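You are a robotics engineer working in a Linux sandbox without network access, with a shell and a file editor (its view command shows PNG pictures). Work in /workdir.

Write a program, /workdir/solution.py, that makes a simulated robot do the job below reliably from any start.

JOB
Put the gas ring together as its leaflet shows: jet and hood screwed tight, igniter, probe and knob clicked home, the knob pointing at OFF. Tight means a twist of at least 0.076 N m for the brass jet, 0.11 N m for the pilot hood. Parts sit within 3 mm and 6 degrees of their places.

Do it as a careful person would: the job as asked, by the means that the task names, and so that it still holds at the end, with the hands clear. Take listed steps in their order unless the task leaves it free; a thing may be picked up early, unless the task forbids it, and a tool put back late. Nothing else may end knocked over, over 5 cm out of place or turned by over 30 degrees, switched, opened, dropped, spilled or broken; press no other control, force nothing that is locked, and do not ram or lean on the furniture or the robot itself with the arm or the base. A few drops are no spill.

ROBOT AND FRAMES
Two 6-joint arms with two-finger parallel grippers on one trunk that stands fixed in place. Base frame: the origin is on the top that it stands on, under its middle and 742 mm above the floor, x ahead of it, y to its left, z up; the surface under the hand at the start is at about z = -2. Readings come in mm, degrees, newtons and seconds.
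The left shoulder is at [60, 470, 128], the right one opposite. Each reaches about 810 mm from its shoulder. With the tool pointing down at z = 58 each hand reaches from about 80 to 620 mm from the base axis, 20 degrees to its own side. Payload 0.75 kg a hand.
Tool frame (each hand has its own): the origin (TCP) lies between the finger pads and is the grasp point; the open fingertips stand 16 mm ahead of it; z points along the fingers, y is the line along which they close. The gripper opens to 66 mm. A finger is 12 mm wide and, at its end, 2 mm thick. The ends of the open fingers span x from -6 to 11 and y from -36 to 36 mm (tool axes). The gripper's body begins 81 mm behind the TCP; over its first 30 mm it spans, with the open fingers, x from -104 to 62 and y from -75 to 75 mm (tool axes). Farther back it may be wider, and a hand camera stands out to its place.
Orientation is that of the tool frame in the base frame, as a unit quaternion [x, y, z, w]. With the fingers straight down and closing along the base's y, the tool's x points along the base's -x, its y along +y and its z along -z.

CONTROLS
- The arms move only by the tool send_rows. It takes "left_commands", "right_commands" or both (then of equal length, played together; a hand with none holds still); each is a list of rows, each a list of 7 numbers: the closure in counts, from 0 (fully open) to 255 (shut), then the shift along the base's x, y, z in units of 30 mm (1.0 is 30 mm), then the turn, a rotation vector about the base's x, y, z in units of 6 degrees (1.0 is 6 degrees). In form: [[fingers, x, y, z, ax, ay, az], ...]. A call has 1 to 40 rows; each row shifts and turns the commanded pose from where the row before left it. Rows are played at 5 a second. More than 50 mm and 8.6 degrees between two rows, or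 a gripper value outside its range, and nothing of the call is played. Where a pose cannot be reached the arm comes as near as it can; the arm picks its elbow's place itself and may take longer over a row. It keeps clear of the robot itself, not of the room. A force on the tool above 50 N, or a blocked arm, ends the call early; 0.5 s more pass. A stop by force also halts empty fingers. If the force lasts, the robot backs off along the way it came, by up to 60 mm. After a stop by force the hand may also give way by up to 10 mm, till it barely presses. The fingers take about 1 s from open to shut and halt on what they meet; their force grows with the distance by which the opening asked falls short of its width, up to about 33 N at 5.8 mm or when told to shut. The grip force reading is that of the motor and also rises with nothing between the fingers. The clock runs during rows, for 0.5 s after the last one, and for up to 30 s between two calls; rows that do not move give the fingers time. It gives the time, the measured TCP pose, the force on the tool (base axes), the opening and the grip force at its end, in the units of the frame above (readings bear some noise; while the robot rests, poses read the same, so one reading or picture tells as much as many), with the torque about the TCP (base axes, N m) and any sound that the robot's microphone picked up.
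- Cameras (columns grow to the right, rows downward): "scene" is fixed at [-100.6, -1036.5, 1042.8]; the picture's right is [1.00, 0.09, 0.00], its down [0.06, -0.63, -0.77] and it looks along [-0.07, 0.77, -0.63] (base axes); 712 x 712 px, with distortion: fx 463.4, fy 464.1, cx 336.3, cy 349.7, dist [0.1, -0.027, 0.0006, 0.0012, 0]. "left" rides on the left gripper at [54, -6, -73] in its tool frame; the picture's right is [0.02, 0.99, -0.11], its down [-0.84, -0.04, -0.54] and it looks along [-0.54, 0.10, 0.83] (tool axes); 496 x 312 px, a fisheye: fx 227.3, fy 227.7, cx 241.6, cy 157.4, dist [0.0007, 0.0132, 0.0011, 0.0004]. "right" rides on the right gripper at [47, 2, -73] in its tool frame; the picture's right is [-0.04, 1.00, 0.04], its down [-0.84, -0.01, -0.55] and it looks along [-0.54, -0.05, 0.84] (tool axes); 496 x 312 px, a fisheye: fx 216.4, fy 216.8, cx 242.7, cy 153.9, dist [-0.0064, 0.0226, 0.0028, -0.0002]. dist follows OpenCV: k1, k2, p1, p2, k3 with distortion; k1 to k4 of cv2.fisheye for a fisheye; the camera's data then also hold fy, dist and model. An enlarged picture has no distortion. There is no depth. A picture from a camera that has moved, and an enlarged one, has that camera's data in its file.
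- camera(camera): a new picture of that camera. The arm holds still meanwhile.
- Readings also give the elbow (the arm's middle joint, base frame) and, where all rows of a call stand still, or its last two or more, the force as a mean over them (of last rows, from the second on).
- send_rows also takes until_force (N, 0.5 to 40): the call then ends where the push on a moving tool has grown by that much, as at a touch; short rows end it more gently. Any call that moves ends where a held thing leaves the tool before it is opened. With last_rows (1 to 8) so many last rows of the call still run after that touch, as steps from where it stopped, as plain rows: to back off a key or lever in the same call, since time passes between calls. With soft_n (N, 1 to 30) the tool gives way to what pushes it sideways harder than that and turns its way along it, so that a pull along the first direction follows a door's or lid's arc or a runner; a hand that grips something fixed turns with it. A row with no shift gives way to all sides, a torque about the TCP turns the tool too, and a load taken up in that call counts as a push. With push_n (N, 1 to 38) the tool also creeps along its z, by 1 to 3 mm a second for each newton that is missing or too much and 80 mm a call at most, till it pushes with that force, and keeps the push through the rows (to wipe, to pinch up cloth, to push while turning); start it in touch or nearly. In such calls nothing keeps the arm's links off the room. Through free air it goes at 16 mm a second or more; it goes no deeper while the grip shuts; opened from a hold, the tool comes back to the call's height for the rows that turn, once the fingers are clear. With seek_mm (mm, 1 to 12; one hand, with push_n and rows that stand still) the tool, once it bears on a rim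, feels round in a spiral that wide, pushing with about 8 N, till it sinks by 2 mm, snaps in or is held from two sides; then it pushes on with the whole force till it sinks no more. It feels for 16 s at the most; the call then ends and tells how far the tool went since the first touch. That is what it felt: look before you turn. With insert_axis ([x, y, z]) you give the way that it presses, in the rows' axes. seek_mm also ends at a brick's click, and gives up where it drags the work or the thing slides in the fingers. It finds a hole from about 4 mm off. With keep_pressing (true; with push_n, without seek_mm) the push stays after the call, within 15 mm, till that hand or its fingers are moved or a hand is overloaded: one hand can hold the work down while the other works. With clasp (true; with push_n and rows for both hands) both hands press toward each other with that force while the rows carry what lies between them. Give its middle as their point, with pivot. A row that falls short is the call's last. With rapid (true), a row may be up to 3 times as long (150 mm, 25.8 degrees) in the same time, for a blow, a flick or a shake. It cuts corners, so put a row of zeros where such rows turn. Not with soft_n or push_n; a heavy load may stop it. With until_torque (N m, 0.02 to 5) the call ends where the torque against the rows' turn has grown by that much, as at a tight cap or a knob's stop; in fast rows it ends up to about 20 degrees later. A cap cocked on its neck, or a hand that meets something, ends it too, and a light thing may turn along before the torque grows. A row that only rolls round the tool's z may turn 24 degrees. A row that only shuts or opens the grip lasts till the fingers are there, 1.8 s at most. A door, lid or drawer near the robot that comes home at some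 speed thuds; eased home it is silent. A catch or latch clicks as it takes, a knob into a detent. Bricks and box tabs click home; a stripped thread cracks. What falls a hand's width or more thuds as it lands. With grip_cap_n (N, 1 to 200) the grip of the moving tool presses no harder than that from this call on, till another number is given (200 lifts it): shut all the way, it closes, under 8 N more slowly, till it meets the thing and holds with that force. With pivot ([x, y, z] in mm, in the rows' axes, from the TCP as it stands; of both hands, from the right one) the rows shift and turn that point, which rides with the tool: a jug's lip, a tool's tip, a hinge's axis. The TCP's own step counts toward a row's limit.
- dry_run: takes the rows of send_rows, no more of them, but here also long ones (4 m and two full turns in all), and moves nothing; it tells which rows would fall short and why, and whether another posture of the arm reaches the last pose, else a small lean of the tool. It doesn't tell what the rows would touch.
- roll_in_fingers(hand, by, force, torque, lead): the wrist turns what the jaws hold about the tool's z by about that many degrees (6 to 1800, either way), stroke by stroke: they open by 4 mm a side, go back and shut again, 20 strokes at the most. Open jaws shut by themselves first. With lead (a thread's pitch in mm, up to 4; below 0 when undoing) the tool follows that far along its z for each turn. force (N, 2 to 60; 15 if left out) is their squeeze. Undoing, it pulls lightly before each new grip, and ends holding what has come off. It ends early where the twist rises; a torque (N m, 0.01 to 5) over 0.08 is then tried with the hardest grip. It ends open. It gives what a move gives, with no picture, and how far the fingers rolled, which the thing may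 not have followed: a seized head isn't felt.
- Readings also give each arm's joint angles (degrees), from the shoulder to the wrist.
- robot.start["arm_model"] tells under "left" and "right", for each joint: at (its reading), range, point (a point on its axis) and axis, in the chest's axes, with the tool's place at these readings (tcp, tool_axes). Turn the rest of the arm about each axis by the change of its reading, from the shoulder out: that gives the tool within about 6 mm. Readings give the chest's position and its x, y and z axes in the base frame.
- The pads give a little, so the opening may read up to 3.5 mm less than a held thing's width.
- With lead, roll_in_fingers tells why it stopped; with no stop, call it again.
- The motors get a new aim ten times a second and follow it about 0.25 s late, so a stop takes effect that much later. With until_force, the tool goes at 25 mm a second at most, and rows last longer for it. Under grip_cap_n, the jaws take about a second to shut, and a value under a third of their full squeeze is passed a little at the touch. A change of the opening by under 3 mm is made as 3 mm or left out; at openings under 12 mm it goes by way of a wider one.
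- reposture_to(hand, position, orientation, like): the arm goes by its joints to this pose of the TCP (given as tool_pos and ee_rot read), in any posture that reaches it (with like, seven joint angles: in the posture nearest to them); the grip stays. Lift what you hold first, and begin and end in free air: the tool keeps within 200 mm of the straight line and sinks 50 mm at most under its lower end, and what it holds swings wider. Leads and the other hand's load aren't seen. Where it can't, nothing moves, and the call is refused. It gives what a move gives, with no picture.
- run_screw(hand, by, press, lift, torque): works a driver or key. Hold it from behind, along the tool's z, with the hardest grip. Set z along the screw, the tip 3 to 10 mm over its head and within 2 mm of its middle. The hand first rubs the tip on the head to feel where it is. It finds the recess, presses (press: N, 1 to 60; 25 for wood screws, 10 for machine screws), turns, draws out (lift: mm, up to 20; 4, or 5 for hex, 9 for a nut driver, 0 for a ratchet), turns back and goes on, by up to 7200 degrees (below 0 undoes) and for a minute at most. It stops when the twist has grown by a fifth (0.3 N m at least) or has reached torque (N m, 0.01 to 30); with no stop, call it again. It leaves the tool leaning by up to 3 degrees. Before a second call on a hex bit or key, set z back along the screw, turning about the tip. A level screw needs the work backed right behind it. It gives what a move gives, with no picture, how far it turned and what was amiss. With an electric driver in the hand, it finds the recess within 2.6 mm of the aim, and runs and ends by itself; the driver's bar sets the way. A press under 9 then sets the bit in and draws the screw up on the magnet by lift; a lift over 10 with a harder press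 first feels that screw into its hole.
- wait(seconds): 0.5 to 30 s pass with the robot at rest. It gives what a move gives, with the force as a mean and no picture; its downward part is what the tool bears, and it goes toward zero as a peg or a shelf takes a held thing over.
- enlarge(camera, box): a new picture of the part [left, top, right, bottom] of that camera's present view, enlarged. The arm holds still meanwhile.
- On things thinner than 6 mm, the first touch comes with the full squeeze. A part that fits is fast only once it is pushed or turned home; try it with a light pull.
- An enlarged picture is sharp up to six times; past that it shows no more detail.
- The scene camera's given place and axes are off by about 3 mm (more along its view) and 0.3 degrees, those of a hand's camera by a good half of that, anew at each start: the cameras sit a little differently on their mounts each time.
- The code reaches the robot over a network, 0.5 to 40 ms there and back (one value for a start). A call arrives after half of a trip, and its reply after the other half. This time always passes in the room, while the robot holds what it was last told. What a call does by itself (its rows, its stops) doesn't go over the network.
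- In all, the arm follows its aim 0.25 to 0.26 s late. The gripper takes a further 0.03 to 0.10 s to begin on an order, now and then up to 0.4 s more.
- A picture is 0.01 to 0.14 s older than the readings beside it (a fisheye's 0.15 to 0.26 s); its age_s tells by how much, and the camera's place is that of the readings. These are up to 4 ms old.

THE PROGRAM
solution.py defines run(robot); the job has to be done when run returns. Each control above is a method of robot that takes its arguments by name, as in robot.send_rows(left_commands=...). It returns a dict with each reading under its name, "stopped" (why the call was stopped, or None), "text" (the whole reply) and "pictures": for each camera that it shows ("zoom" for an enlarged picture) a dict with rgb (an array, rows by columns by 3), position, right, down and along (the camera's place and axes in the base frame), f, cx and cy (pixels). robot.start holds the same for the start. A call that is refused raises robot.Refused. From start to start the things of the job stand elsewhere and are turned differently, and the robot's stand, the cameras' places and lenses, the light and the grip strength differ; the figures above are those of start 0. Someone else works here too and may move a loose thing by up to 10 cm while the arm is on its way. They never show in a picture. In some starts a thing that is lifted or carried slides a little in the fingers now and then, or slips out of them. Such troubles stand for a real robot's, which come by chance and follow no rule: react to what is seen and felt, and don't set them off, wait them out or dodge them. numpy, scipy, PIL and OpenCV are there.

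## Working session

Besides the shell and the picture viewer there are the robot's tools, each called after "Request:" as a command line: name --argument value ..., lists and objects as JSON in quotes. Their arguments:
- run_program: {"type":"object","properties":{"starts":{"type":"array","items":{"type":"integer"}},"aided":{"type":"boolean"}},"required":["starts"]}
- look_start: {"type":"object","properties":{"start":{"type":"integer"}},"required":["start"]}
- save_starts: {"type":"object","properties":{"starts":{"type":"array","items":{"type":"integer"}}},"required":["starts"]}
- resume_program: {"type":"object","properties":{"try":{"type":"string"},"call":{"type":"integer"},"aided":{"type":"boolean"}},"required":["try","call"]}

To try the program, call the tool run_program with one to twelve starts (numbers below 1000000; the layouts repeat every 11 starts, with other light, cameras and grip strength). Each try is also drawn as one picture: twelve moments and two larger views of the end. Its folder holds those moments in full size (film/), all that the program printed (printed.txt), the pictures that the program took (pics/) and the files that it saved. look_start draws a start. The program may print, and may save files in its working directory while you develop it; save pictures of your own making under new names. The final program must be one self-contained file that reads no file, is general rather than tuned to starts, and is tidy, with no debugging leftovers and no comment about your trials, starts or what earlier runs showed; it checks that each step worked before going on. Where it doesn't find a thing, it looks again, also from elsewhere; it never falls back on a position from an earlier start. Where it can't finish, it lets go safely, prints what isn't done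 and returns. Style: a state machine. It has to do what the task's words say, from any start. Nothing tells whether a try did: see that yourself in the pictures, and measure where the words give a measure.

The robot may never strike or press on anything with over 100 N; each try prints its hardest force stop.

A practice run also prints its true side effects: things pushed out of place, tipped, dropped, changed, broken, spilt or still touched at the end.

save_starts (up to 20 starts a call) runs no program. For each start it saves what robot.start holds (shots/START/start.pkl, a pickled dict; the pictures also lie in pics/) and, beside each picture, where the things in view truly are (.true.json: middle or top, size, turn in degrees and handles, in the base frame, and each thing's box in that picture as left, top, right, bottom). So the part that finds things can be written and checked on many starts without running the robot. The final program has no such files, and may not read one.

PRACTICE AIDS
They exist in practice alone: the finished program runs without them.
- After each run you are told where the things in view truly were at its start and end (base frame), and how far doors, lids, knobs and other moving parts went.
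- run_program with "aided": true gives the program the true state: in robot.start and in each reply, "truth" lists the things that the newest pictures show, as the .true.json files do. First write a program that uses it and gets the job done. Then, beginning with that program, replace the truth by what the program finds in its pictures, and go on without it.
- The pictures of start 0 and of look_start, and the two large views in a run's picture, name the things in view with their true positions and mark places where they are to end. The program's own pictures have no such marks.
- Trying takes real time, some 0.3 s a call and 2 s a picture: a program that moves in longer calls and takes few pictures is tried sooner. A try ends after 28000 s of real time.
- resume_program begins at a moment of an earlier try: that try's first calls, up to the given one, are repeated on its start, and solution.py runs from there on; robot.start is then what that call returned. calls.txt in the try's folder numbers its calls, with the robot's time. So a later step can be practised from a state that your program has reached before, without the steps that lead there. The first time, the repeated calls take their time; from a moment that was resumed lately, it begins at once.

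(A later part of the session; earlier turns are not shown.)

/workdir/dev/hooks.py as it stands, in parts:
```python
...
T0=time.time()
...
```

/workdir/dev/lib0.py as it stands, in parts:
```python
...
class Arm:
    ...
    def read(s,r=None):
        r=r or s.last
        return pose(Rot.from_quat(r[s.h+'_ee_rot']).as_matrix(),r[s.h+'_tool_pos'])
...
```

```bash
cd /workdir && ls && wc -l src/*.py && cat dev/full.py && cat tools/build.py && df -h . | tail -1
```

```text
dev
pics
runs
shots
solution.py
src
start0
tools
   124 src/a_geom.py
   379 src/b_models.py
   367 src/c_vision.py
   223 src/d_arm.py
   179 src/e_plan.py
   247 src/f_scene.py
    98 src/g_route.py
   602 src/h_job.py
  2219 total
import sys; sys.path.insert(0,'/workdir/dev')
from hooks import *
RESUME=[];DROPS=lambda name:{'head':.35,'support':.45,'dish':.3}.get(name,.6)
@quiet
def run(robot):
    hook_fits();t0=robot.start['time'];UNTIL[0]=lambda job,state:job.robot.last['time']>LIMIT+t0
    print(os.getcwd());s=int((re.findall(r'start(\d+)',os.getcwd()) or [0])[0])
    if 1000<=s<2000 and t0<1: hook_drops(np.random.default_rng(s),DROPS);main.MAX_TROUBLES=99
    if 1000<=s<2000: hook_skips()
    if t0>1:
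        def gap(rn):
            L=[l.split() for l in open(f'/workdir/runs/{rn[0]}/log.txt') if l.startswith('> ')]
            return min(abs(float(l[3])-t0) for l in L if int(l[2])==rn[1])
        resumed(robot,*min(RESUME,key=gap)).run()
    else: Job(Spy(robot)).run()
import glob,sys
src='\n\n\n'.join(open(f).read().strip('\n') for f in sorted(glob.glob('/workdir/src/[a-z]_*.py')))+'\n'
open('/workdir/dev/main.py','w').write(src)
if 'final' in sys.argv:
    src=''.join(l for l in src.splitlines(True) if '#DBG' not in l);open('/workdir/solution.py','w').write(src)
compile(src,'main','exec');print(src.count('\n'),'lines')
/dev/vda        252G   35G   47G  43% /
```

```bash
cd /workdir && cat src/h_job.py
```

```text
# ----------------------------------------------------------------- the job

# Where a hand stands for the survey (distance from its shoulder, heading toward the middle, outward tilt):
# on its inner and on its outer side, and from how far beside the body these are needed.
SURVEY = [([(190, -12, -4), (190, 32, -4), (190, 75, 0), (350, 72, 8), (510, 62, 12), (510, 42, 12),
            (350, 45, 8), (450, 22, 8), (340, 12, 8), (430, -10, 8)], 520),
          ([(350, -45, 8), (510, -38, 12), (510, -62, 12), (350, -72, 8), (190, -65, 0)], 370)]
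PROBES = [(0, 0), (0, 0), (1.4, 0), (-1.4, 0), (0, 1.4), (0, -1.4)]  # where to aim in the tries at a seat
MARGIN = 1.5  # of the twist that is felt over the one that is asked for
MAX_MOVES = 16  # for one step
MAX_SURVEYS = 3  # for one step
MAX_LOOKS = 5  # at what may be a lost part, between two surveys
MAX_REPAIRS = 6
MAX_TROUBLES = 30


class Job:
    """The state machine.  Each state is a method that returns the next state.

    First survey > calibrate > take_stock > examine.  Then, for each step of the leaflet,
    plan > approach > take > lift > carry > seat > fasten > release > check, and at last finish.
    Where one grasp does not do, carry leads to set_down, and release back to plan.
    A part that is not where it should be leads to search, any other Trouble to recover.
    """

    def __init__(self, robot):
        self.robot = robot
        self.arms = [Arm(robot, "left"), Arm(robot, "right")]
        self.arm = self.arms[0]  # the one at work
        self.parked = {arm for arm in self.arms if abs(arm.q[0]) < 5 * DEG}
        self.scene = Scene()
        self.glimpse = None  # the body's rough pose
        self.pictures = []  # of the table, since it last changed
        self.surveyed = False  # whether those show all of it
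        self.step = self.part = self.move = None
        self.grasp = None  # the tool's pose on the part while that is held
        self.twists = []  # read while screwing
        self.snaps_before = 0  # when the held part was taken
        self.repairs = 0  # how often a part has been pushed home again
        self.counts = Counter()  # of what has been tried in this step

    def run(self):
        state, troubles = self.survey, 0
        state = self.first_state(state)  #DBG
        while state:
            try:
                self.trace(state)  #DBG
                state = state()
            except (Trouble, self.robot.Refused) as trouble:
                print(f"{state.__name__}: {trouble}")
                troubles += 1
                state = self.recover if troubles < MAX_TROUBLES else self.finish

    def count(self, what):
        self.counts[what] += 1
        return self.counts[what]

    def blame_grasp(self):
        self.part.penalties[self.move.side, self.move.style] += 2.5

    # ---- listening

    @property
    def snaps(self):
        return sum(arm.snaps for arm in self.arms)

    def clicked(self):
        """Whether the held part has been heard to snap in."""
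        return self.part.kind.name in CLICKS and self.snaps > self.snaps_before

    def suspects(self):
        """The parts that were clicked home, if one of them has been heard to pop out since."""
        steps = sorted(i for i in self.scene.mounted if STEPS[i].name in CLICKS)
        return steps if self.snaps < len(steps) and self.repairs < MAX_REPAIRS else []

    # ---- moving

    def park(self, arm):
        if arm not in self.parked:
            home = shift(290, np.copysign(490, arm.shoulder[1]), 230) @ DOWN
            arm.follow(find_path(arm, home, self.scene.terrain(), np.zeros((0, 3))))
            self.parked.add(arm)

    def travel(self, arm, goal, slack=20):
        for other in set(self.arms) - {arm}:
            self.park(other)
        self.parked.discard(arm)
        self.arm = arm
        if self.grasp is None:
            arm.follow(find_path(arm, goal, self.scene.terrain(), np.zeros((0, 3))))
        else:
            arm.follow(find_path(arm, goal, self.scene.terrain(self.part), apply(inv(self.grasp), self.part.kind.skin)))
        if norm((arm.tool - goal)[:3, 3]) > 8:
            arm.glide(goal, 25)
        if norm((arm.tool - goal)[:3, 3]) > slack:
            raise Trouble(f"the {arm.side} hand did not get to its place")

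    def back_out(self):
        """Draw the open fingers back from a part."""
        arm = self.arm
        arm.creep(arm.tool @ shift(z=-STAND_OFF), -arm.tool[:3, 2], PAD, (10, 12))

    # ---- looking

    @property
    def held_pose(self):
        return self.arm.tool @ inv(self.grasp)

    def look_from(self, arm, tools, ball=None):
        """Pictures from these tool poses: the panorama, and then the ball (point, radius) if one is given."""
        pictures = []
        arm.set_jaws(66)
        for T in tools:
            self.travel(arm, T, np.inf)
            pictures += arm.panorama() + ([arm.picture(*ball)] if ball else [])
        return pictures

    def look_round(self, point, radius):
        """Near pictures of a place from three sides."""
        terrain = self.scene.terrain()
        for distances in ((170, 220), (280, 340)):
            tools, arm = max(((viewpoints(arm, point, distances, terrain), arm) for arm in self.arms), key=lambda item: len(item[0]))
            if len(tools) > 8:
                break
        rays = (tools @ arm.mount)[:, :3, 3] - point
        rays /= norm(rays, axis=1, keepdims=True)
        merits = -0.05 * norm(arm.joints(tools) - arm.q, axis=1)
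        chosen, gaps = [], rays[:, 2] * 2
        for _ in range(min(3, len(tools))):
            chosen.append((gaps + merits).argmax())
            gaps = norm(rays[:, None] - rays[chosen], axis=2).prod(1) ** (1 / len(chosen))
        return self.look_from(arm, tools[chosen], (point, radius))

    def see_seat(self, i):
        """Measure the body, and then the piece that carries a seat, from where the hand is."""
        scene = self.scene
        screens = [(self.part.kind.shape, self.part.pose if self.grasp is None else self.held_pose)]
        picture = self.arm.picture(scene.seat_of(i)[:3, 3], 85)
        for reach, turns in ((8, [0]), (45, range(-16, 17, 2))):
            start = picture.search(scene.assembly, scene.body @ rz(turns), reach, screens)[0][1]
            prior = scene.body if len(turns) == 1 else shift(z=scene.table - start[2, 3]) @ start
            fit = picture.fit(scene.assembly, prior, spread(prior, (reach, reach, 0.3), (0.05, 0.05, reach / 20)), start, screens, 9)
            print("   body", round(fit.score, 2), err(scene.body, fit.pose))  #DBG
            if fit.score > 0.42:
                break
        else:
            raise Trouble("the body is not where it was")
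        scene.put(None, fit.pose)
        base = scene.base_of(i)
        shape, pose, others = scene.group(base)
        play = spread(pose, (1.2, 1.2, 0.1), (0.05, 0.05, 0.2 if base is None else 3))
        fit = max((picture.fit(shape, pose, play, start, screens + others, 9)
                   for start in pose @ rz([0] if base is None else [0, -3, 3, -6, 6])), key=SCORE)
        print("   base", round(fit.score, 2), err(pose, fit.pose))  #DBG
        if fit.score > 0.4:
            scene.put(base, fit.pose)

    def see_held(self):
        """Measure how the part sits in the fingers; it may have slid or swung."""
        arm, kind = self.arm, self.part.kind
        picture = arm.picture(apply(self.held_pose, [kind.shape.middle])[0], kind.shape.radius + 14)
        pads = picture.tool @ shift(*PAD)
        swings = np.arange(0, 24, 130 / kind.shape.radius)
        guesses = [*(pads @ ry(np.r_[swings, -swings[1:]]) @ shift(*-PAD) @ inv(self.grasp))]
        guesses += [shift(z=-slide) @ guesses[0] for slide in (4, 8, 12, 16)]
        degrees = (4, 4, 2) if kind.name == "dish" else (0.6, 2.5, 2 if kind.name == "knob" or kind.round else 0.6)
        sockets = self.scene.screens(self.part) if kind.name == "support" else ()
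        fit = picture.match(kind, guesses, 8, (2, 0.7, 1), degrees, pads, sockets)
        print("   held", round(fit.score, 2), round(arm.width, 1), err(inv(fit.pose) @ pads, self.grasp @ shift(*PAD)))  #DBG
        if fit.score > 0.35:
            self.grasp = inv(fit.pose) @ picture.tool
        return fit.score > 0.35

    def holding(self):
        """Whether the part is in the fingers, by their opening and, for a thin one, by sight."""
        width = self.part.kind.widths[self.move.style]
        if width < 6:
            return self.arm.width < width + 3 and self.see_held()
        return -4.5 < self.arm.width - width < 2

    def socket_follows(self, before, after):
        """Whether two pictures show that what is round the held part's foot has gone along with the hand."""
        kind = self.part.kind
        stout = Shape(*[(hull[:, None] + box(*[(-2, 2)] * 3)).reshape(-1, 3) for hull in kind.shape.hulls])
        first, last = (picture.tool @ inv(self.grasp) for picture in (before, after))
        rim = apply(first, box(np.arange(-20, 20, 0.7), np.arange(-16, 16, 0.7), (kind.depth,)))
        scores = []
        for moved, play in ((rim, 3), (apply(last @ inv(first), rim), 2)):
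            seen = before.shows(rim, [(stout, first)]) & after.shows(moved, [(stout, last)])
            scores.append(before.likeness(rim[seen], after, moved[seen], play))
        print("   socket", np.array(scores), self.arm.force)  #DBG
        return scores[1] > scores[0] + 0.08

    def see_part(self, reach):
        """Measure the part where it lies; tells whether it was seen."""
        part, kind = self.part, self.part.kind
        picture = self.arm.picture(part.middle, kind.shape.radius + reach)
        flat = part.seat is None and part.bottom < self.scene.table + 4 and kind.name not in RACKED
        middle = shift(*part.middle)
        turns = [0, -5, 5, -10, 10] if len(kind.attitudes(part.pose)) > 1 else [0]
        play = reach if part.seat is None else 0.8
        fit = picture.match(kind, middle @ rz(turns) @ inv(middle) @ part.pose, reach, (play, play, 1.2 if flat else 2),
                            (0.4, 0.4, 6) if flat else (2.5, 2.5, 6), screens=self.scene.screens(part))
        colour = picture.share(kind.colour, apply(fit.pose, kind.core))
        print("   part", round(fit.score, 2), round(colour, 2), err(part.pose, fit.pose))  #DBG
        if fit.score > (0.4 if colour > 0.2 else 0.52):
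            part.pose = fit.pose
        return part.pose is fit.pose

    # ---- states: finding things

    def survey(self):
        """Take pictures of the table till the body is found, and then of all that lies round it."""
        aside = (0, -9, 5)[(self.count("surveys") - 1) % 3]
        for arm, (stations, span) in itertools.product(self.arms, SURVEY):
            tools = [shift(*arm.shoulder[:2]) @ rz(-np.sign(arm.shoulder[1]) * (heading + aside))
                     @ shift(radius - 4 * abs(aside), 0, 265) @ ry(-tilt) @ DOWN for radius, heading, tilt in stations]
            tools = [T for T in tools if self.glimpse is None or abs((T - self.glimpse)[1, 3]) < span]
            self.pictures += self.look_from(arm, tools)
            if tools:
                arm.table_tint = table_tint([picture for picture in self.pictures if picture.arm is arm])
            if self.glimpse is None:
                found = find_body(body_shape(), self.pictures[::4])
                self.glimpse = shift(z=-found.pose[2, 3]) @ level(found.pose) if found.score > 0.6 else None
        if self.glimpse is None:
            raise Trouble("the gas ring's body is not in sight")
        self.surveyed = True
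        return self.calibrate if self.scene.body is None else self.take_stock

    def calibrate(self):
        """Look at the body from many postures to learn each arm's errors and the gas ring's size."""
        shape, pictures = body_shape(), []
        middle = apply(self.glimpse, [shape.middle])[0]
        arms = [arm for arm in self.arms if any(picture.arm is arm for picture in self.pictures)]
        for arm in arms:
            tools = viewpoints(arm, middle, (200, 260), self.scene.terrain())
            if len(tools) < 40:
                tools = viewpoints(arm, middle, (220, 280, 340, 400), self.scene.terrain())
            for T in varied(arm, tools, 8):
                self.travel(arm, T, np.inf)
                pictures.append(arm.picture(middle, 160))
        body = max(self.glimpse @ rz([0, 90, 180, 270]), key=lambda T: sum(locate(p, shape, T, 70).score for p in pictures[:3]))
        sightings = [(picture, locate(picture, shape, body, 70)) for picture in pictures]
        body, scale, error = calibrate(arms, sightings, body)
        print("   calibrated", np.array([scale, error]), np.array([fit.score for _, fit in sightings]))  #DBG
        for _ in range(2):
            sightings = [(picture, resight(picture, shape, body, scale)) for picture in pictures]
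            body, scale, error = calibrate(arms, sightings, body)
        print("   calibrated", np.array([scale, error]), np.array([fit.score for _, fit in sightings]), log(body))  #DBG
        if error > 1.5:
            raise Trouble("the pictures of the body do not agree")
        self.pictures += pictures
        for picture in self.pictures:
            picture.update()
        self.arms, self.scene.body = arms, body
        self.scene.set_scale(scale)
        return self.take_stock

    def take_stock(self):
        """Find the parts in the pictures and, after a survey, chart the rest of the table."""
        self.scene.review(self.pictures)
        self.scene.take_stock(self.pictures)
        if self.surveyed:
            self.scene.draw_chart(self.pictures)
        return self.examine

    def examine(self):
        """Take a close look at each part that is in doubt."""
        scene = self.scene
        part = next((part for part in scene.loose if not part.examined and (part.tumbled or part.score < SURE)), None)
        if part is None:
            return self.survey if scene.incomplete and self.counts["surveys"] < 2 else self.plan
        if part.tumbled and self.count(("looks", self.counts["surveys"])) > MAX_LOOKS:
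            scene.loose.remove(part)
            return self.examine
        pictures = self.look_round(part.middle, part.kind.shape.radius + 28)
        self.pictures += pictures
        if part.tumbled:
            scene.settle(part, pictures[4::5])
        else:
            scene.review(self.pictures)
        part.examined = True
        return self.examine if part in scene.loose else self.take_stock

    def search(self):
        """Look for a part round the place where it was last."""
        scene, part = self.scene, self.part
        self.blame_grasp()
        scene.loose.remove(part)
        scene.strays[part.kind.name] = part
        scene.ruled_out.clear()
        del self.counts["looks", self.counts["surveys"]]
        self.part, self.surveyed = None, False
        self.pictures = self.look_round(part.middle, 75)
        return self.take_stock
< truncated lines 296-309 >
...rts(name):
            router = Router(scene, self.arms, part)
            step = self.step if self.step in scene.todo else router.hardest_seat()
            move = router.next_move(step) or router.next_move(step, set_down=True)
            options += [(move, part, step)] * (move is not None)
        if not options and self.counts["surveys"] < MAX_SURVEYS:
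            return self.survey
        if not options or self.count("moves") > MAX_MOVES:
            print(f"plan: no way is left to get the {name} to its seat")
            return self.finish
        self.move, self.part, self.step = min(options, key=lambda option: option[0].cost)
        print("PLAN", name, self.step, "cost", round(self.move.cost, 1), "LR"[self.move.side], "to", self.move.seat, self.move.final, "lean", round(angle_deg((self.part.pose @ self.move.intent)[:3, 2], -UP)), self.part.pose[:3, 3], self.move.target[:3, 3])  #DBG
        return self.approach

    def approach(self):
        """Bring the open hand before the part and look at it from there."""
        arm, part = self.arms[self.move.side], self.part
        planned = part.pose
        arm.set_jaws(part.kind.opening)
        self.travel(arm, part.pose @ self.move.intent @ shift(z=-STAND_OFF))
        if not self.see_part(20):
            return self.search
        change = log(inv(planned) @ part.pose)
        if norm(change[:3]) > 10 or norm(change[3:]) > 10 * DEG:
            return self.plan
        arm.glide(part.pose @ self.move.intent @ shift(z=8 - STAND_OFF))
        return self.take if self.see_part(8) else self.search

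    def take(self):
        """Go in and grip the part, which may already sit where it is to be fastened."""
        arm, part, move = self.arm, self.part, self.move
        kind, goal = part.kind, part.pose @ move.intent
        left = arm.creep(goal, goal[:3, 2], PAD, (2, 12))
        print("   at part", round(left, 1), err(goal, arm.tool), arm.force)  #DBG
        if left < 3:
            arm.jaws(0)
            self.grasp = move.intent @ exp(log(inv(goal) @ arm.tool) * (1, 0, 1, 0, 1, 0))
        if self.grasp is None or not self.holding():
            print(f"take: the fingers missed the {kind.name}")
            self.grasp = None
            self.blame_grasp()
            arm.jaws(kind.opening)
            self.back_out()
            return self.plan
        self.snaps_before = self.snaps
        self.see_held()
        if part.fast or part.seat == move.seat and move.final and kind.proud and self.count("pushes") % (3 if kind.name in CLICKS else 9):
            return self.fasten
        return self.lift

    def lift(self):
        """Draw the part up.  A standing support goes slowly, as it may jam in its socket and bring the rack along."""
        arm, part, start = self.arm, self.part, self.arm.tool
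        depth, foot = part.kind.depth, inv(self.grasp)[:3, 3]
        if part.kind.name == "support" and part.pose[2, 2] > 0.95:
            before = arm.picture(apply(self.held_pose, [depth * UP])[0], 35)
            arm.creep(shift(z=depth + 10) @ start, UP, foot, (2, 2.5))
            if self.socket_follows(before, arm.picture(apply(self.held_pose, [depth * UP])[0], 35)):
                print("lift: the support has jammed in its socket")
                arm.creep(start, -UP, foot, (2, 3.5), 0.3)
                self.blame_grasp()
                return self.release
        else:
            arm.creep(shift(z=depth + 6) @ start, UP, PAD, (5, 8))
        part.seat, part.penalties[:] = None, 0
        return self.carry

    def carry(self):
        """Bring the part over the place where it is to go."""
        arm, kind, move = self.arm, self.part.kind, self.move
        targets = move.target @ kind.turns
        costs = hold_costs(arm, targets @ move.intent, kind.opening, kind.hover, self.scene.terrain(self.part))
        rolls = arm.joints(targets @ self.grasp)[:, 5]
        costs = np.minimum(costs, 50) + arm.strain(targets @ self.grasp)
        costs += rolls if move.final and kind.name in TWISTS else 0.1 * abs(rolls - arm.q[5])
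        self.move = move._replace(target=targets[costs.argmin()])
        self.travel(arm, shift(z=kind.hover) @ self.move.target @ self.grasp)
        if not self.holding():
            raise Trouble(f"the {kind.name} has left the fingers")
        return self.set_down if move.seat is None else self.seat

    def set_down(self):
        """Stand the part on the table for a new grasp."""
        arm = self.arm
        self.see_held()
        goal, foot = self.move.target @ self.grasp, inv(self.grasp)[:3, 3]
        arm.glide(shift(z=18) @ goal)
        arm.creep(shift(z=3) @ goal, -UP, foot, (2, 6))
        arm.creep(shift(z=-3) @ goal, -UP, foot, (1.5, 1.5), 0.2, 3.5)
        print("   set", err(self.move.target, self.held_pose), arm.force)  #DBG
        return self.release

    def seat(self):
        """Look, let the part down into its seat, and look again; try anew where it has not gone in."""
        arm, kind, scene, i = self.arm, self.part.kind, self.scene, self.move.seat
        for probe in PROBES:
            if kind.name == "support":  # its foot shows best against the bare deck
                arm.glide(scene.seat_of(i) @ shift(0, 22, kind.hover) @ self.grasp)
                self.see_held()
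                arm.glide(scene.seat_of(i) @ shift(z=kind.hover) @ self.grasp)
            else:
                self.see_held()
            self.see_seat(i)
            goal = kind.nearest(scene.seat_of(i), self.move.target) @ shift(*probe) @ self.grasp
            foot = inv(self.grasp)[:3, 3]
            if np.isinf(arm.strain(goal)) and np.isinf(arm.strain(shift(z=kind.hover) @ goal)):
                break
            far = norm((goal - arm.tool)[:2, 3]) > 14
            arm.glide(shift(z=kind.hover - 3 * (not far)) @ goal)
            if far:
                continue
            arm.creep(shift(z=kind.depth + 1.5) @ goal, -UP, foot, (2, 6))
            arm.centre(goal, foot)
            print("   entry", err(goal @ inv(self.grasp), self.held_pose), arm.force)  #DBG
            beyond = 3 if kind.proud else 0.3
            if not self.suspects():
                slack = beyond + min(kind.entered, kind.proud + 2.5) - 0.7
                arm.lower(shift(z=-beyond) @ goal, foot, slack, kind.catch, kind.wiggle, 1.5 * (kind.name in CLICKS))
            print("   down", err(goal @ inv(self.grasp), self.held_pose), arm.force, self.snaps)  #DBG
            if not self.holding():
                break
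            self.see_held()
            high = scene.misfit(i, self.held_pose).high
            print("   SEAT", kind.name, np.array(scene.misfit(i, self.held_pose)))  #DBG
            self.part.fast = self.clicked()
            if high < kind.entered or self.part.fast:
                self.part.seat = i
                return self.fasten if self.move.final and square(kind, self.grasp) else self.release
            arm.creep(shift(z=kind.hover) @ goal, UP, foot, (4, 8))
            if self.suspects():
                break
        raise Trouble(f"the {kind.name} did not go into its seat")

    def fasten(self):
        """Screw or push the part home."""
        part, name = self.part, self.part.kind.name
        if name in TWISTS:
            part.fast = self.screw(TWISTS[name])
        if name in CLICKS:
            part.fast = self.click() or part.fast
        if name in ("hood", "knob") and part.fast:
            self.turn_true()
        return self.release

    def screw(self, twist):
        """One stroke of the wrist, with a grip that slips before the thread can strip; tells whether the part is tight."""
        arm, stiff = self.arm, 0
        grip = 19 if self.count("strokes") < 7 else 33
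        while arm.q[5] < UPPER_LIMITS[5] - 16 * DEG:
            free = np.median([0.04] * 5 + self.twists)
            arm.roll(4 if stiff else 16, grip)
            self.twists.append(arm.twist)
            stiff = stiff + 1 if arm.twist - free > 0.055 else 0
            if stiff: print("   stiff", round(arm.q[5] / DEG), np.array([free, arm.twist]), grip, np.array(self.scene.misfit(self.step, self.held_pose)), arm.force)  #DBG
            if arm.twist - free > MARGIN * twist:
                for _ in range(2):
                    arm.roll(0.4, grip)
                    self.twists.append(arm.twist)
                print("   tight?", np.array(self.twists[-3:]))  #DBG
                if np.mean(self.twists[-3:]) - free > MARGIN * twist:
                    return True
            grip += 3 * (stiff > 1)
        print("   stroke", np.round(np.array(self.twists[-19:]) * 100).astype(int), np.array(self.scene.misfit(self.step, self.held_pose)), arm.force)  #DBG
        return False

    def click(self):
        """Push and wiggle the part until it is heard to snap in."""
        arm, most = self.arm, 23 if self.part.fast else 38
        for _ in range(16):
            if self.clicked() or arm.force[2] > most or self.scene.misfit(self.step, self.held_pose).high < -3:
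                break
            arm.press(3)
            if not self.clicked():
                arm.wiggle(self.part.kind.wiggle, inv(self.grasp)[:3, 3])
            print("   press", np.array(self.scene.misfit(self.step, self.held_pose)), arm.force, self.snaps)  #DBG
        return self.clicked()

    def skew(self):
        """By how many degrees the held knob is turned from OFF, or the cross under the held hood from the body."""
        scene = self.scene
        self.see_seat(self.step)
        if self.part.kind.name == "knob":
            self.see_held()
            return scene.misfit(self.step, self.held_pose).turn_deg
        return log(inv(scene.body) @ scene.seat_of(self.step))[5] / DEG

    def turn_true(self):
        """Point the knob at OFF, or bring back the cross, which tightening the hood has turned in its play."""
        arm = self.arm
        arm.unload()
        for _ in range(5):
            error = self.skew()
            print("   skew", round(error, 1), arm.twist)  #DBG
            if abs(error) < 1.2 or abs(arm.q[5] + error * DEG) > UPPER_LIMITS[5] + 4 * DEG:
                break
            arm.roll(error)

    def release(self):
        """Take the push off, open the fingers and draw them back."""
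        arm, part = self.arm, self.part
        arm.set_jaws(0 if self.holding() else arm.width)
        arm.unload()
        part.pose, self.grasp = self.held_pose, None
        if part.seat is not None and not part.kind.proud:
            part.pose = part.kind.nearest(self.scene.seat_of(part.seat), part.pose)
        arm.jaws(min(part.kind.opening, part.kind.widths[self.move.style] + 14))
        self.back_out()
        return self.check if part.seat == self.step and (part.fast or not part.kind.proud) else self.plan

    def check(self):
        """See that the part sits in its place; only then is the step done."""
        scene, part = self.scene, self.part
        self.see_seat(self.step)
        part.pose = part.kind.nearest(scene.seat_of(self.step), part.pose)
        if not self.see_part(8) and not part.fast:
            return self.search
        misfit = scene.misfit(self.step, part.pose)
        print("   CHECK", part.kind.name, np.array(misfit), np.array([log(T)[5] / DEG for i, T in scene.mounted.items() if i in (3, 5)]))  #DBG
        down = part.fast or misfit.aside < 3 and misfit.high < part.kind.entered and misfit.tilt_deg < 7
        if down and abs(misfit.turn_deg) < (3.5 if part.fast else 6):
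            scene.loose.remove(part)
            scene.put(self.step, scene.seat_of(self.step) @ rz(misfit.turn_deg))
            self.counts.clear()
            self.twists.clear()
        return self.plan

    # ---- states: trouble and the end

    def repair(self):
        """Take one of the parts that may have popped out back into the work, to be pushed home again."""
        scene, steps = self.scene, self.suspects()
        self.step = steps[self.repairs % len(steps)]
        self.repairs += 1
        self.part = scene.unmount(self.step)
        self.part.fast = True
        return self.plan

    def recover(self):
        """Get clear, find the body again, and go on from what the hand holds."""
        arm, scene = self.arm, self.scene
        if scene.body is None:
            self.glimpse, self.pictures = None, []
            return self.survey if self.counts["surveys"] < MAX_SURVEYS else self.finish
        if self.grasp is not None and self.clicked():
            self.part.seat, self.part.fast = self.move.seat, True
        if self.grasp is not None and self.part.seat is not None:
            return self.release
        lost = self.grasp is not None and not self.holding()
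        if lost:
            self.part.pose, self.part.seat, self.grasp = shift(*arm.tool[:2, 3], scene.table), None, None
        arm.glide(arm.tool_at(raised(arm, arm.tool, max(arm.tool[2, 3], scene.table + 170), REACH)))
        if lost:
            return self.search
        self.find_body_again()
        if self.grasp is None:
            if self.part in scene.loose:
                self.blame_grasp()
            return self.plan
        router = Router(scene, self.arms, self.part)
        move = router.next_move(self.step, self.move) if self.count("recoveries") % 2 and not self.suspects() else None
        move = move or router.next_move(self.step, self.move, set_down=True)
        self.move = move or self.move
        return self.carry if move else self.finish

    def find_body_again(self):
        arm, scene = self.arm, self.scene
        for T in varied(arm, viewpoints(arm, scene.centre, (300, 360), Terrain(Terrain.uncharted() + 40, FIXTURES.hulls)), 3):
            self.travel(arm, T, np.inf)
            picture = arm.picture(scene.centre, 230)
            fit = max(locate(picture, scene.assembly, scene.body, 30), find_body(scene.assembly, [picture]), key=SCORE)
            prior = shift(z=scene.table - fit.pose[2, 3]) @ level(fit.pose)
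            fit = picture.fit(scene.assembly, prior, spread(prior, (10, 10, 0.3), (0.05, 0.05, 3)), fit.pose)
            print("   body again", round(fit.score, 2), err(scene.body, fit.pose))  #DBG
            if fit.score > 0.5:
                scene.put(None, fit.pose)
                return

    def finish(self):
        """Put down what is still held, take the hands away and say what is left to do."""
        with suppress(Trouble, self.robot.Refused):
            if self.grasp is not None:
                self.arm.creep(shift(z=self.scene.table - self.held_pose[2, 3]) @ self.arm.tool, -UP, PAD, (3, 8))
        with suppress(Trouble, self.robot.Refused):
            if self.grasp is not None:
                self.release()
        for arm in self.arms:
            with suppress(Trouble, self.robot.Refused):
                self.park(arm)
        left = ", ".join(STEPS[i].name for i in self.scene.todo)
        print(f"Not done: {left}." if left else "The gas ring is assembled.")


def run(robot):
    Job(robot).run()
```

```bash
cd /workdir && du -sh runs/* | sort -k2 | awk '{print $1,$2}' | tr '\n' ' ' | cut -c1-3000; echo; sed -n 296,310p src/h_job.py; cat dev/hooks.py
```

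```text
3.5M runs/002_start0 3.5M runs/003_start0 46M runs/004_start0 3.6M runs/005_start0 4.0M runs/005_start17 3.9M runs/005_start4 9.3M runs/006_start0 9.5M runs/006_start4 70M runs/007_start0 3.8M runs/008_start0 3.5M runs/009_start0 3.5M runs/010_start0 3.5M runs/011_start0 3.9M runs/012_start0 4.6M runs/013_start0 26M runs/014_start0 26M runs/014_start1 26M runs/014_start6 26M runs/014_start8 17M runs/015_start0 32M runs/016_start0 28M runs/017_start0 5.3M runs/018_start0 5.3M runs/019_start0 123M runs/020_start0 50M runs/021_start0 50M runs/021_start3 50M runs/022_start1 50M runs/022_start10 50M runs/022_start13 50M runs/022_start16 50M runs/022_start18 51M runs/022_start4 50M runs/022_start6 50M runs/022_start8 50M runs/022_start9 23M runs/030_start3 31M runs/031_start13 56M runs/032_start1001 1.3G runs/033_start1001 273M runs/033_start1002 513M runs/033_start1005 388M runs/033_start1007 852M runs/033_start1010 426M runs/033_start1011 887M runs/033_start22 893M runs/033_start24 592M runs/033_start25 1.4G runs/033_start27 880M runs/033_start29 472M runs/033_start30 35M runs/034_start22 5.1M runs/035_start0 4.8M runs/035_start1 1.6G runs/036_start1013 5.3G runs/036_start1015 7.1G runs/036_start1019 969M runs/036_start31 893M runs/036_start32 975M runs/036_start33 984M runs/036_start34 894M runs/036_start35 930M runs/036_start36 961M runs/036_start37 813M runs/036_start38 951M runs/036_start39 125M runs/037_start27 85M runs/037_start31 82M runs/037_start32 69M runs/037_start33 98M runs/037_start34 101M runs/037_start35 95M runs/037_start38 36M runs/037_start39 3.6M runs/headcases.pkl 4.0K runs/loose0.pkl 4.0K runs/loose1.pkl 4.0K runs/loose10.pkl 4.0K runs/loose13.pkl 4.0K runs/loose16.pkl 4.0K runs/loose18.pkl 4.0K runs/loose3.pkl 4.0K runs/loose4.pkl 4.0K runs/loose6.pkl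 4.0K runs/loose8.pkl 4.0K runs/loose9.pkl 8.0K runs/probe.npy 130M runs/sup.pkl 50M runs/sv0.pkl 50M runs/sv1.pkl 50M runs/sv10.pkl 50M runs/sv13.pkl 50M runs/sv16.pkl 50M runs/sv18.pkl 50M runs/sv3.pkl 50M runs/sv4.pkl 50M runs/sv6.pkl 50M runs/sv8.pkl 50M runs/sv9.pkl 


    # ---- states: one step of the leaflet

    def plan(self):
        """Choose the next part, its seat, the arm and the grasp."""
        scene = self.scene
        self.pictures = []
        if self.suspects():
            return self.repair
        if not scene.todo:
            return self.finish
        name = STEPS[scene.todo[0]].name
        options = []
        for part in [self.part] if self.part in scene.parts(name) else scene.parts(name):
            router = Router(scene, self.arms, part)
import sys,pickle,os,re,time,traceback,json
sys.path.insert(0,'/workdir/dev')
import main
from main import *
np.set_printoptions(precision=2,suppress=True,linewidth=200)
N=[0]
def draw(pic,shape,pose,screens=(),im=None,col=(0,255,255)):
    if im is None: im=np.ascontiguousarray((255*(pic.rgb/255)**.6).astype(np.uint8))
    P,u,n=pic.samples(shape,pose,screens);t=n[:,::-1]*(1,-1)
    for a,b in zip(u-1.5*t,u+1.5*t): cv2.line(im,tuple(np.round(a*16).astype(int)),tuple(np.round(b*16).astype(int)),col,1,cv2.LINE_AA,4)
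    return im
def err(A,B): return log(inv(A)@B)/np.r_[1,1,1,DEG,DEG,DEG]
main.err=err
def hook_fits():
    old=Picture.fit;oldm=Picture.match;last=[]
    def show(self,shape,r,screens,who):
        im=draw(self,shape,r.pose,screens);N[0]+=1
        cv2.putText(im,'%d %s %.2f'%(N[0],who,r.score),(4,22),0,.8,(255,255,0),2)
        cv2.imwrite('fit%03d.jpg'%N[0],im[...,::-1]);print('#%d'%N[0],end='')
    def fit(self,shape,prior,cov,start=None,screens=(),*a,**k):
        r=old(self,shape,prior,cov,start,screens,*a,**k);who=sys._getframe(1).f_code.co_name
        if who=='match': last.append((shape,r,screens))
        elif who.startswith('see') or who=='find_body_again': show(self,shape,r,screens,who)
        return r
    def match(self,*a,**k):
        last.clear();r=oldm(self,*a,**k);show(self,*[l for l in last if l[1].score==r.score][0],sys._getframe(1).f_code.co_name)
        return r
    Picture.fit=fit;Picture.match=match
Picture.__getstate__=lambda s:{k:v for k,v in s.__dict__.items() if k not in('edge_maps','tints','clear')}
NAMES={'air collar':('collar',18.6),'burner dish':('dish',11.2),'burner cross':('cross',21.3),'burner head':('head',8.9),'pan support':('support',43.5),'brass jet':('jet',7.5),'pilot hood':('hood',6.9),'spark igniter':('igniter',26.7),'flame probe':('probe',26.7),'gas knob':('knob',10.9)}
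def truth_of(start):
    import glob
    seen={}
    for f in glob.glob(f'/workdir/shots/{start}/pics/*.true.json'):
        d=json.load(open(f));d=d if isinstance(d,list) else d.get('things',d)
        for t in d: seen[(t['name'],tuple(round(x) for x in t['centre']))]=t
    return list(seen.values())
def load_truth(job,things,parts=True):
    for t in things:
        T=shift(*t['centre'])@rz(t['yaw']);s=job.scale
        if t['name']=='gas ring body':
            if not parts: job.body=T@shift(-32.6,-7.5,-27.1)
        elif t['name'] in NAMES and parts:
            n,h=NAMES[t['name']];job.loose.append(Part(job.kinds[n],T@shift(20.6*s*(n=='support'),0,-h*s)@rz(90*(n=='knob'))))
def extra(r):
    return [l for l in r['text'].split('\n') if not re.match('(time|left_|right_|chest|left joints|right joints)',l)]
class Spy:
    def __init__(s,robot,keep=True):
        s.r=robot;s.start=robot.start;s.Refused=robot.Refused;s.n=0;s.last=robot.start;s.f=open('rec.pkl','wb') if keep else None;s.dump(('start',{},robot.start))
    def dump(s,x):
        if s.f: pickle.dump(x,s.f);s.f.flush()
    def __getattr__(s,name):
        def call(**k):
            r=getattr(s.r,name)(**k);s.n+=1;s.dump((name,k,r))
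            if name!='enlarge':
                s.last=r;e=extra(r)
                if e: print('      [%d %s]'%(s.n,name),e)
            return r
        return call
def records(run):
    f=open(f'/workdir/runs/{run}/rec.pkl','rb')
    while True:
        try: yield pickle.load(f)
        except (EOFError,pickle.UnpicklingError): return
class Replay:
    Refused=RuntimeError
    def __init__(s,run): s.it=records(run);s.start=next(s.it)[2];s.n=0
    def __getattr__(s,name):
        def call(**k):
            n,_,r=next(s.it);s.n+=1;assert n==name,(n,name,s.n)
            return r
        return call
def which(robot):
    for s in range(20):
        d=pickle.load(open(f'/workdir/shots/{s}/start.pkl','rb'))
        if norm(np.subtract(d['left_tool_pos'],robot.start['left_tool_pos']))<1: return s
def quiet(f):
    def run(robot):
        out=sys.stdout;sys.stdout=open('log.txt','w',buffering=1)
        try: f(robot)
        except SystemError: print('\n-')
        except Exception: traceback.print_exc(file=sys.stdout)
        sys.stdout=out;print(''.join(l[:200] for l in open('log.txt').readlines()[-2:]))
    return run
class P(pickle.Pickler):
    def persistent_id(s,o):
        if type(o) in(float,int,str,tuple): return None
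        if isinstance(o,(Spy,Replay)): return 'robot'
        if isinstance(o,Kind): return o.name
def save_state(job,state,n):
    d=dict(job.__dict__)
    if state.__name__ not in('take_stock','calibrate'): d['pictures']=[]
    with open('state%d.pkl'%n,'wb') as f:
        pickle.dump(job.scene.scale,f);P(f).dump((d,state.__name__))
    if d['pictures']: os.link('state%d.pkl'%n,'stock%d.pkl'%n);os.remove('state%d.pkl'%n)
def load_state(robot,run,n,base='state'):
    job=Job.__new__(Job);f=open(f'/workdir/runs/{run}/{base}{n}.pkl','rb');scale=pickle.load(f);kinds=kinds_of(scale)
    class U(pickle.Unpickler):
        def persistent_load(s,i): return robot if i=='robot' else kinds[i]
    d,name=U(f).load();job.__dict__.update(d)
    if robot is not None: robot.n=n
    return job,name
kinds_of=cache(make_kinds)
T0=time.time()
def trace(job,state):
    r=job.robot;print('>',state.__name__,r.n,r.last['time'],round(time.time()-T0));save_state(job,state,r.n)
    if UNTIL[0](job,state): raise SystemError('until')
UNTIL=[lambda job,state:False]
Job.trace=trace
def states_of(run):
    import glob
    return sorted(int(f.split('state')[-1][:-4]) for f in glob.glob(f'/workdir/runs/{run}/state*.pkl'))
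def pics_of(run,first=None):
    S=states_of(run);n0=S[0] if first is None else first;job=None
    for i,(name,k,r) in enumerate(records(run)):
        n=n0+i
        if name=='enlarge' and job:
            yield n,state,job,Picture(r['pictures']['zoom'],job.arms[k['camera']=='right'])
        elif job:
            for a in job.arms: a.note(r)
        if n in S: job,state=load_state(None,run,n)
def ortho(p,T,half,res=.1):
    a=np.arange(-half,half,res);X,Y=np.meshgrid(a,-a)
    u=p.project(apply(T,np.stack([X,Y,0*X],-1).reshape(-1,3))).reshape(len(a),len(a),2).astype(np.float32)
    return cv2.remap(p.rgb,u,None,cv2.INTER_LINEAR)
def grid(ims,cols,out='/workdir/pics/m.png',size=None):
    if size: ims=[cv2.resize(i,(size,size*i.shape[0]//i.shape[1]),interpolation=cv2.INTER_AREA) for i in ims]
    ims=list(ims)+[0*ims[0]]*(-len(ims)%cols)
    cv2.imwrite(out,np.vstack([np.hstack(ims[i:i+cols]) for i in range(0,len(ims),cols)])[...,::-1])

FIRST=[None]
Job.first_state=lambda job,state:getattr(job,FIRST[0]) if FIRST[0] else state
def resumed(robot,run,n):
    base='state' if os.path.exists(f'/workdir/runs/{run}/state{n}.pkl') else 'stock'
    job,FIRST[0]=load_state(Spy(robot),run,n,base)
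    job.scene.set_scale(job.scene.scale);upgrade(job)
    for p in job.scene.loose:
        p.kind=job.scene.kinds[p.kind.name]
        if p.penalties.shape[1]!=len(p.kind.grasps): p.penalties=np.zeros((2,len(p.kind.grasps)))
        p.__dict__.setdefault('fast',False)
    return job
def upgrade(job):
    sc=job.scene
    if not isinstance(sc.__dict__.get('strays'),dict): sc.strays={}
    sc.__dict__.setdefault('ruled_out',[]);sc.__dict__.setdefault('holders',[]);job.__dict__.setdefault('surveyed',False)
    for p in sc.loose+[job.part]*(job.part is not None): p.__dict__.setdefault('tumbled',False);p.__dict__.setdefault('examined',False)
def hook_skips():
    old=Job.finish
    Scene.todo=property(lambda s:[i for i in range(len(STEPS)) if i not in s.mounted and i not in s.__dict__.get('skipped',())])
    def finish(job):
        sc=job.scene
        if sc.body is None or not sc.todo or job.grasp is not None: return old(job)
        names={STEPS[sc.todo[0]].name}
        for s in STEPS:
            if s.base in names: names.add(s.name)
        print('SKIP:',names);sc.skipped=sc.__dict__.get('skipped',set())|{i for i in sc.todo if STEPS[i].name in names}
        job.counts.clear();job.part=None
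        return job.plan
    finish.__name__='finish';Job.finish=finish
def hook_drops(rng,p):
    old=Job.carry;follow=Arm.follow;done=set()
    def carry(job):
        if job.step not in done:
            done.add(job.step)
            if rng.random()<p(job.part.kind.name):
                def dropping(arm,path):
                    Arm.follow=follow;k=min(int(rng.integers(2,7)),len(path)-1);print('DROP',job.part.kind.name,k,len(path),arm.tool_at(path[k])[:3,3])
                    send=arm.robot.send_rows
                    class R:
                        def send_rows(s,**kw):
                            rows=kw[arm.side+'_commands'];c=255*(1-(arm.width+8)/66)
                            kw[arm.side+'_commands']=[[c if i>=k-1 else r[0]]+r[1:] for i,r in enumerate(rows)];return send(**kw)
                    r=arm.robot;arm.robot=R()
                    try: follow(arm,path[:k+2])
                    finally: arm.robot=r
                    arm.rest();raise Trouble('dropped on purpose')
                Arm.follow=dropping
        return old(job)
    carry.__name__='carry';Job.carry=carry
```

```bash
cd /workdir && ls runs/036_start31 | grep -v -E '^(fit|state|stock)' ; du -sh runs/036_start31/pics runs/036_start31/rec.pkl; for d in runs/033_* runs/036_*; do rm -rf $d/pics; done; df -h . | tail -1
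python3 - <<'E'
import re
s=open('/workdir/dev/full.py').read()
s=s.replace("job.robot.last['time']>LIMIT+t0","job.robot.last['time']>LIMIT+t0 or time.time()-T0>REAL")
s=s.replace("RESUME=[];","RESUME=[];REAL=6500;")
open('/workdir/dev/full.py','w').write(s)
E
python3 tools/build.py; (cat dev/full.py; echo "LIMIT=3000") > solution.py; cp -r src /tmp/src_ctx9_start; cat tools/ev.py
```

```text
calls.txt
film
film.png
log.txt
pics
printed.txt
rec.pkl
solution.py
93M	runs/036_start31/pics
210M	runs/036_start31/rec.pkl
/dev/vda        252G   33G   49G  41% /
2233 lines
import sys,re
for r in sys.argv[1:]:
    print('==',r);last='';name='';tries=0
    for l in open(f'/workdir/runs/{r}/log.txt'):
        l=re.sub(r' +',' ',l.rstrip())
        if l.startswith('> '):
            last=l.split()[2]
            if l.split()[1] in('search','recover','survey','repair','examine_'): print(l.split()[1],last,end='; ')
            if l.split()[1]=='seat': tries=0
        elif l.startswith('PLAN'):
            w=l.split();print(('\n'+w[1]+':' if w[1]!=name else ''),f'{w[5]}{w[4]}>{w[7][:2]}{w[8][0]}/{w[10]}',end=' ');name=w[1]
        elif l.startswith(' SEAT'):
            tries+=1
            if tries>1: print(f'try{tries}@{last}',end=' ')
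        elif l.startswith(' CHECK'): print('ok',end=' ')
        elif 'out of reach' in l: print('R:'+re.search(r'\(row \d+: (.{0,28})',l)[1][-9:],end=' ')
        elif re.match(r'[a-z_]+: |DROP|SKIP| settled|Traceback|\w+Error',l) or re.match(r' \[\d+ ',l) and "['heard: snap']" not in l: print('{'+l.strip()[:90]+'}',end=' ')
    print()
```

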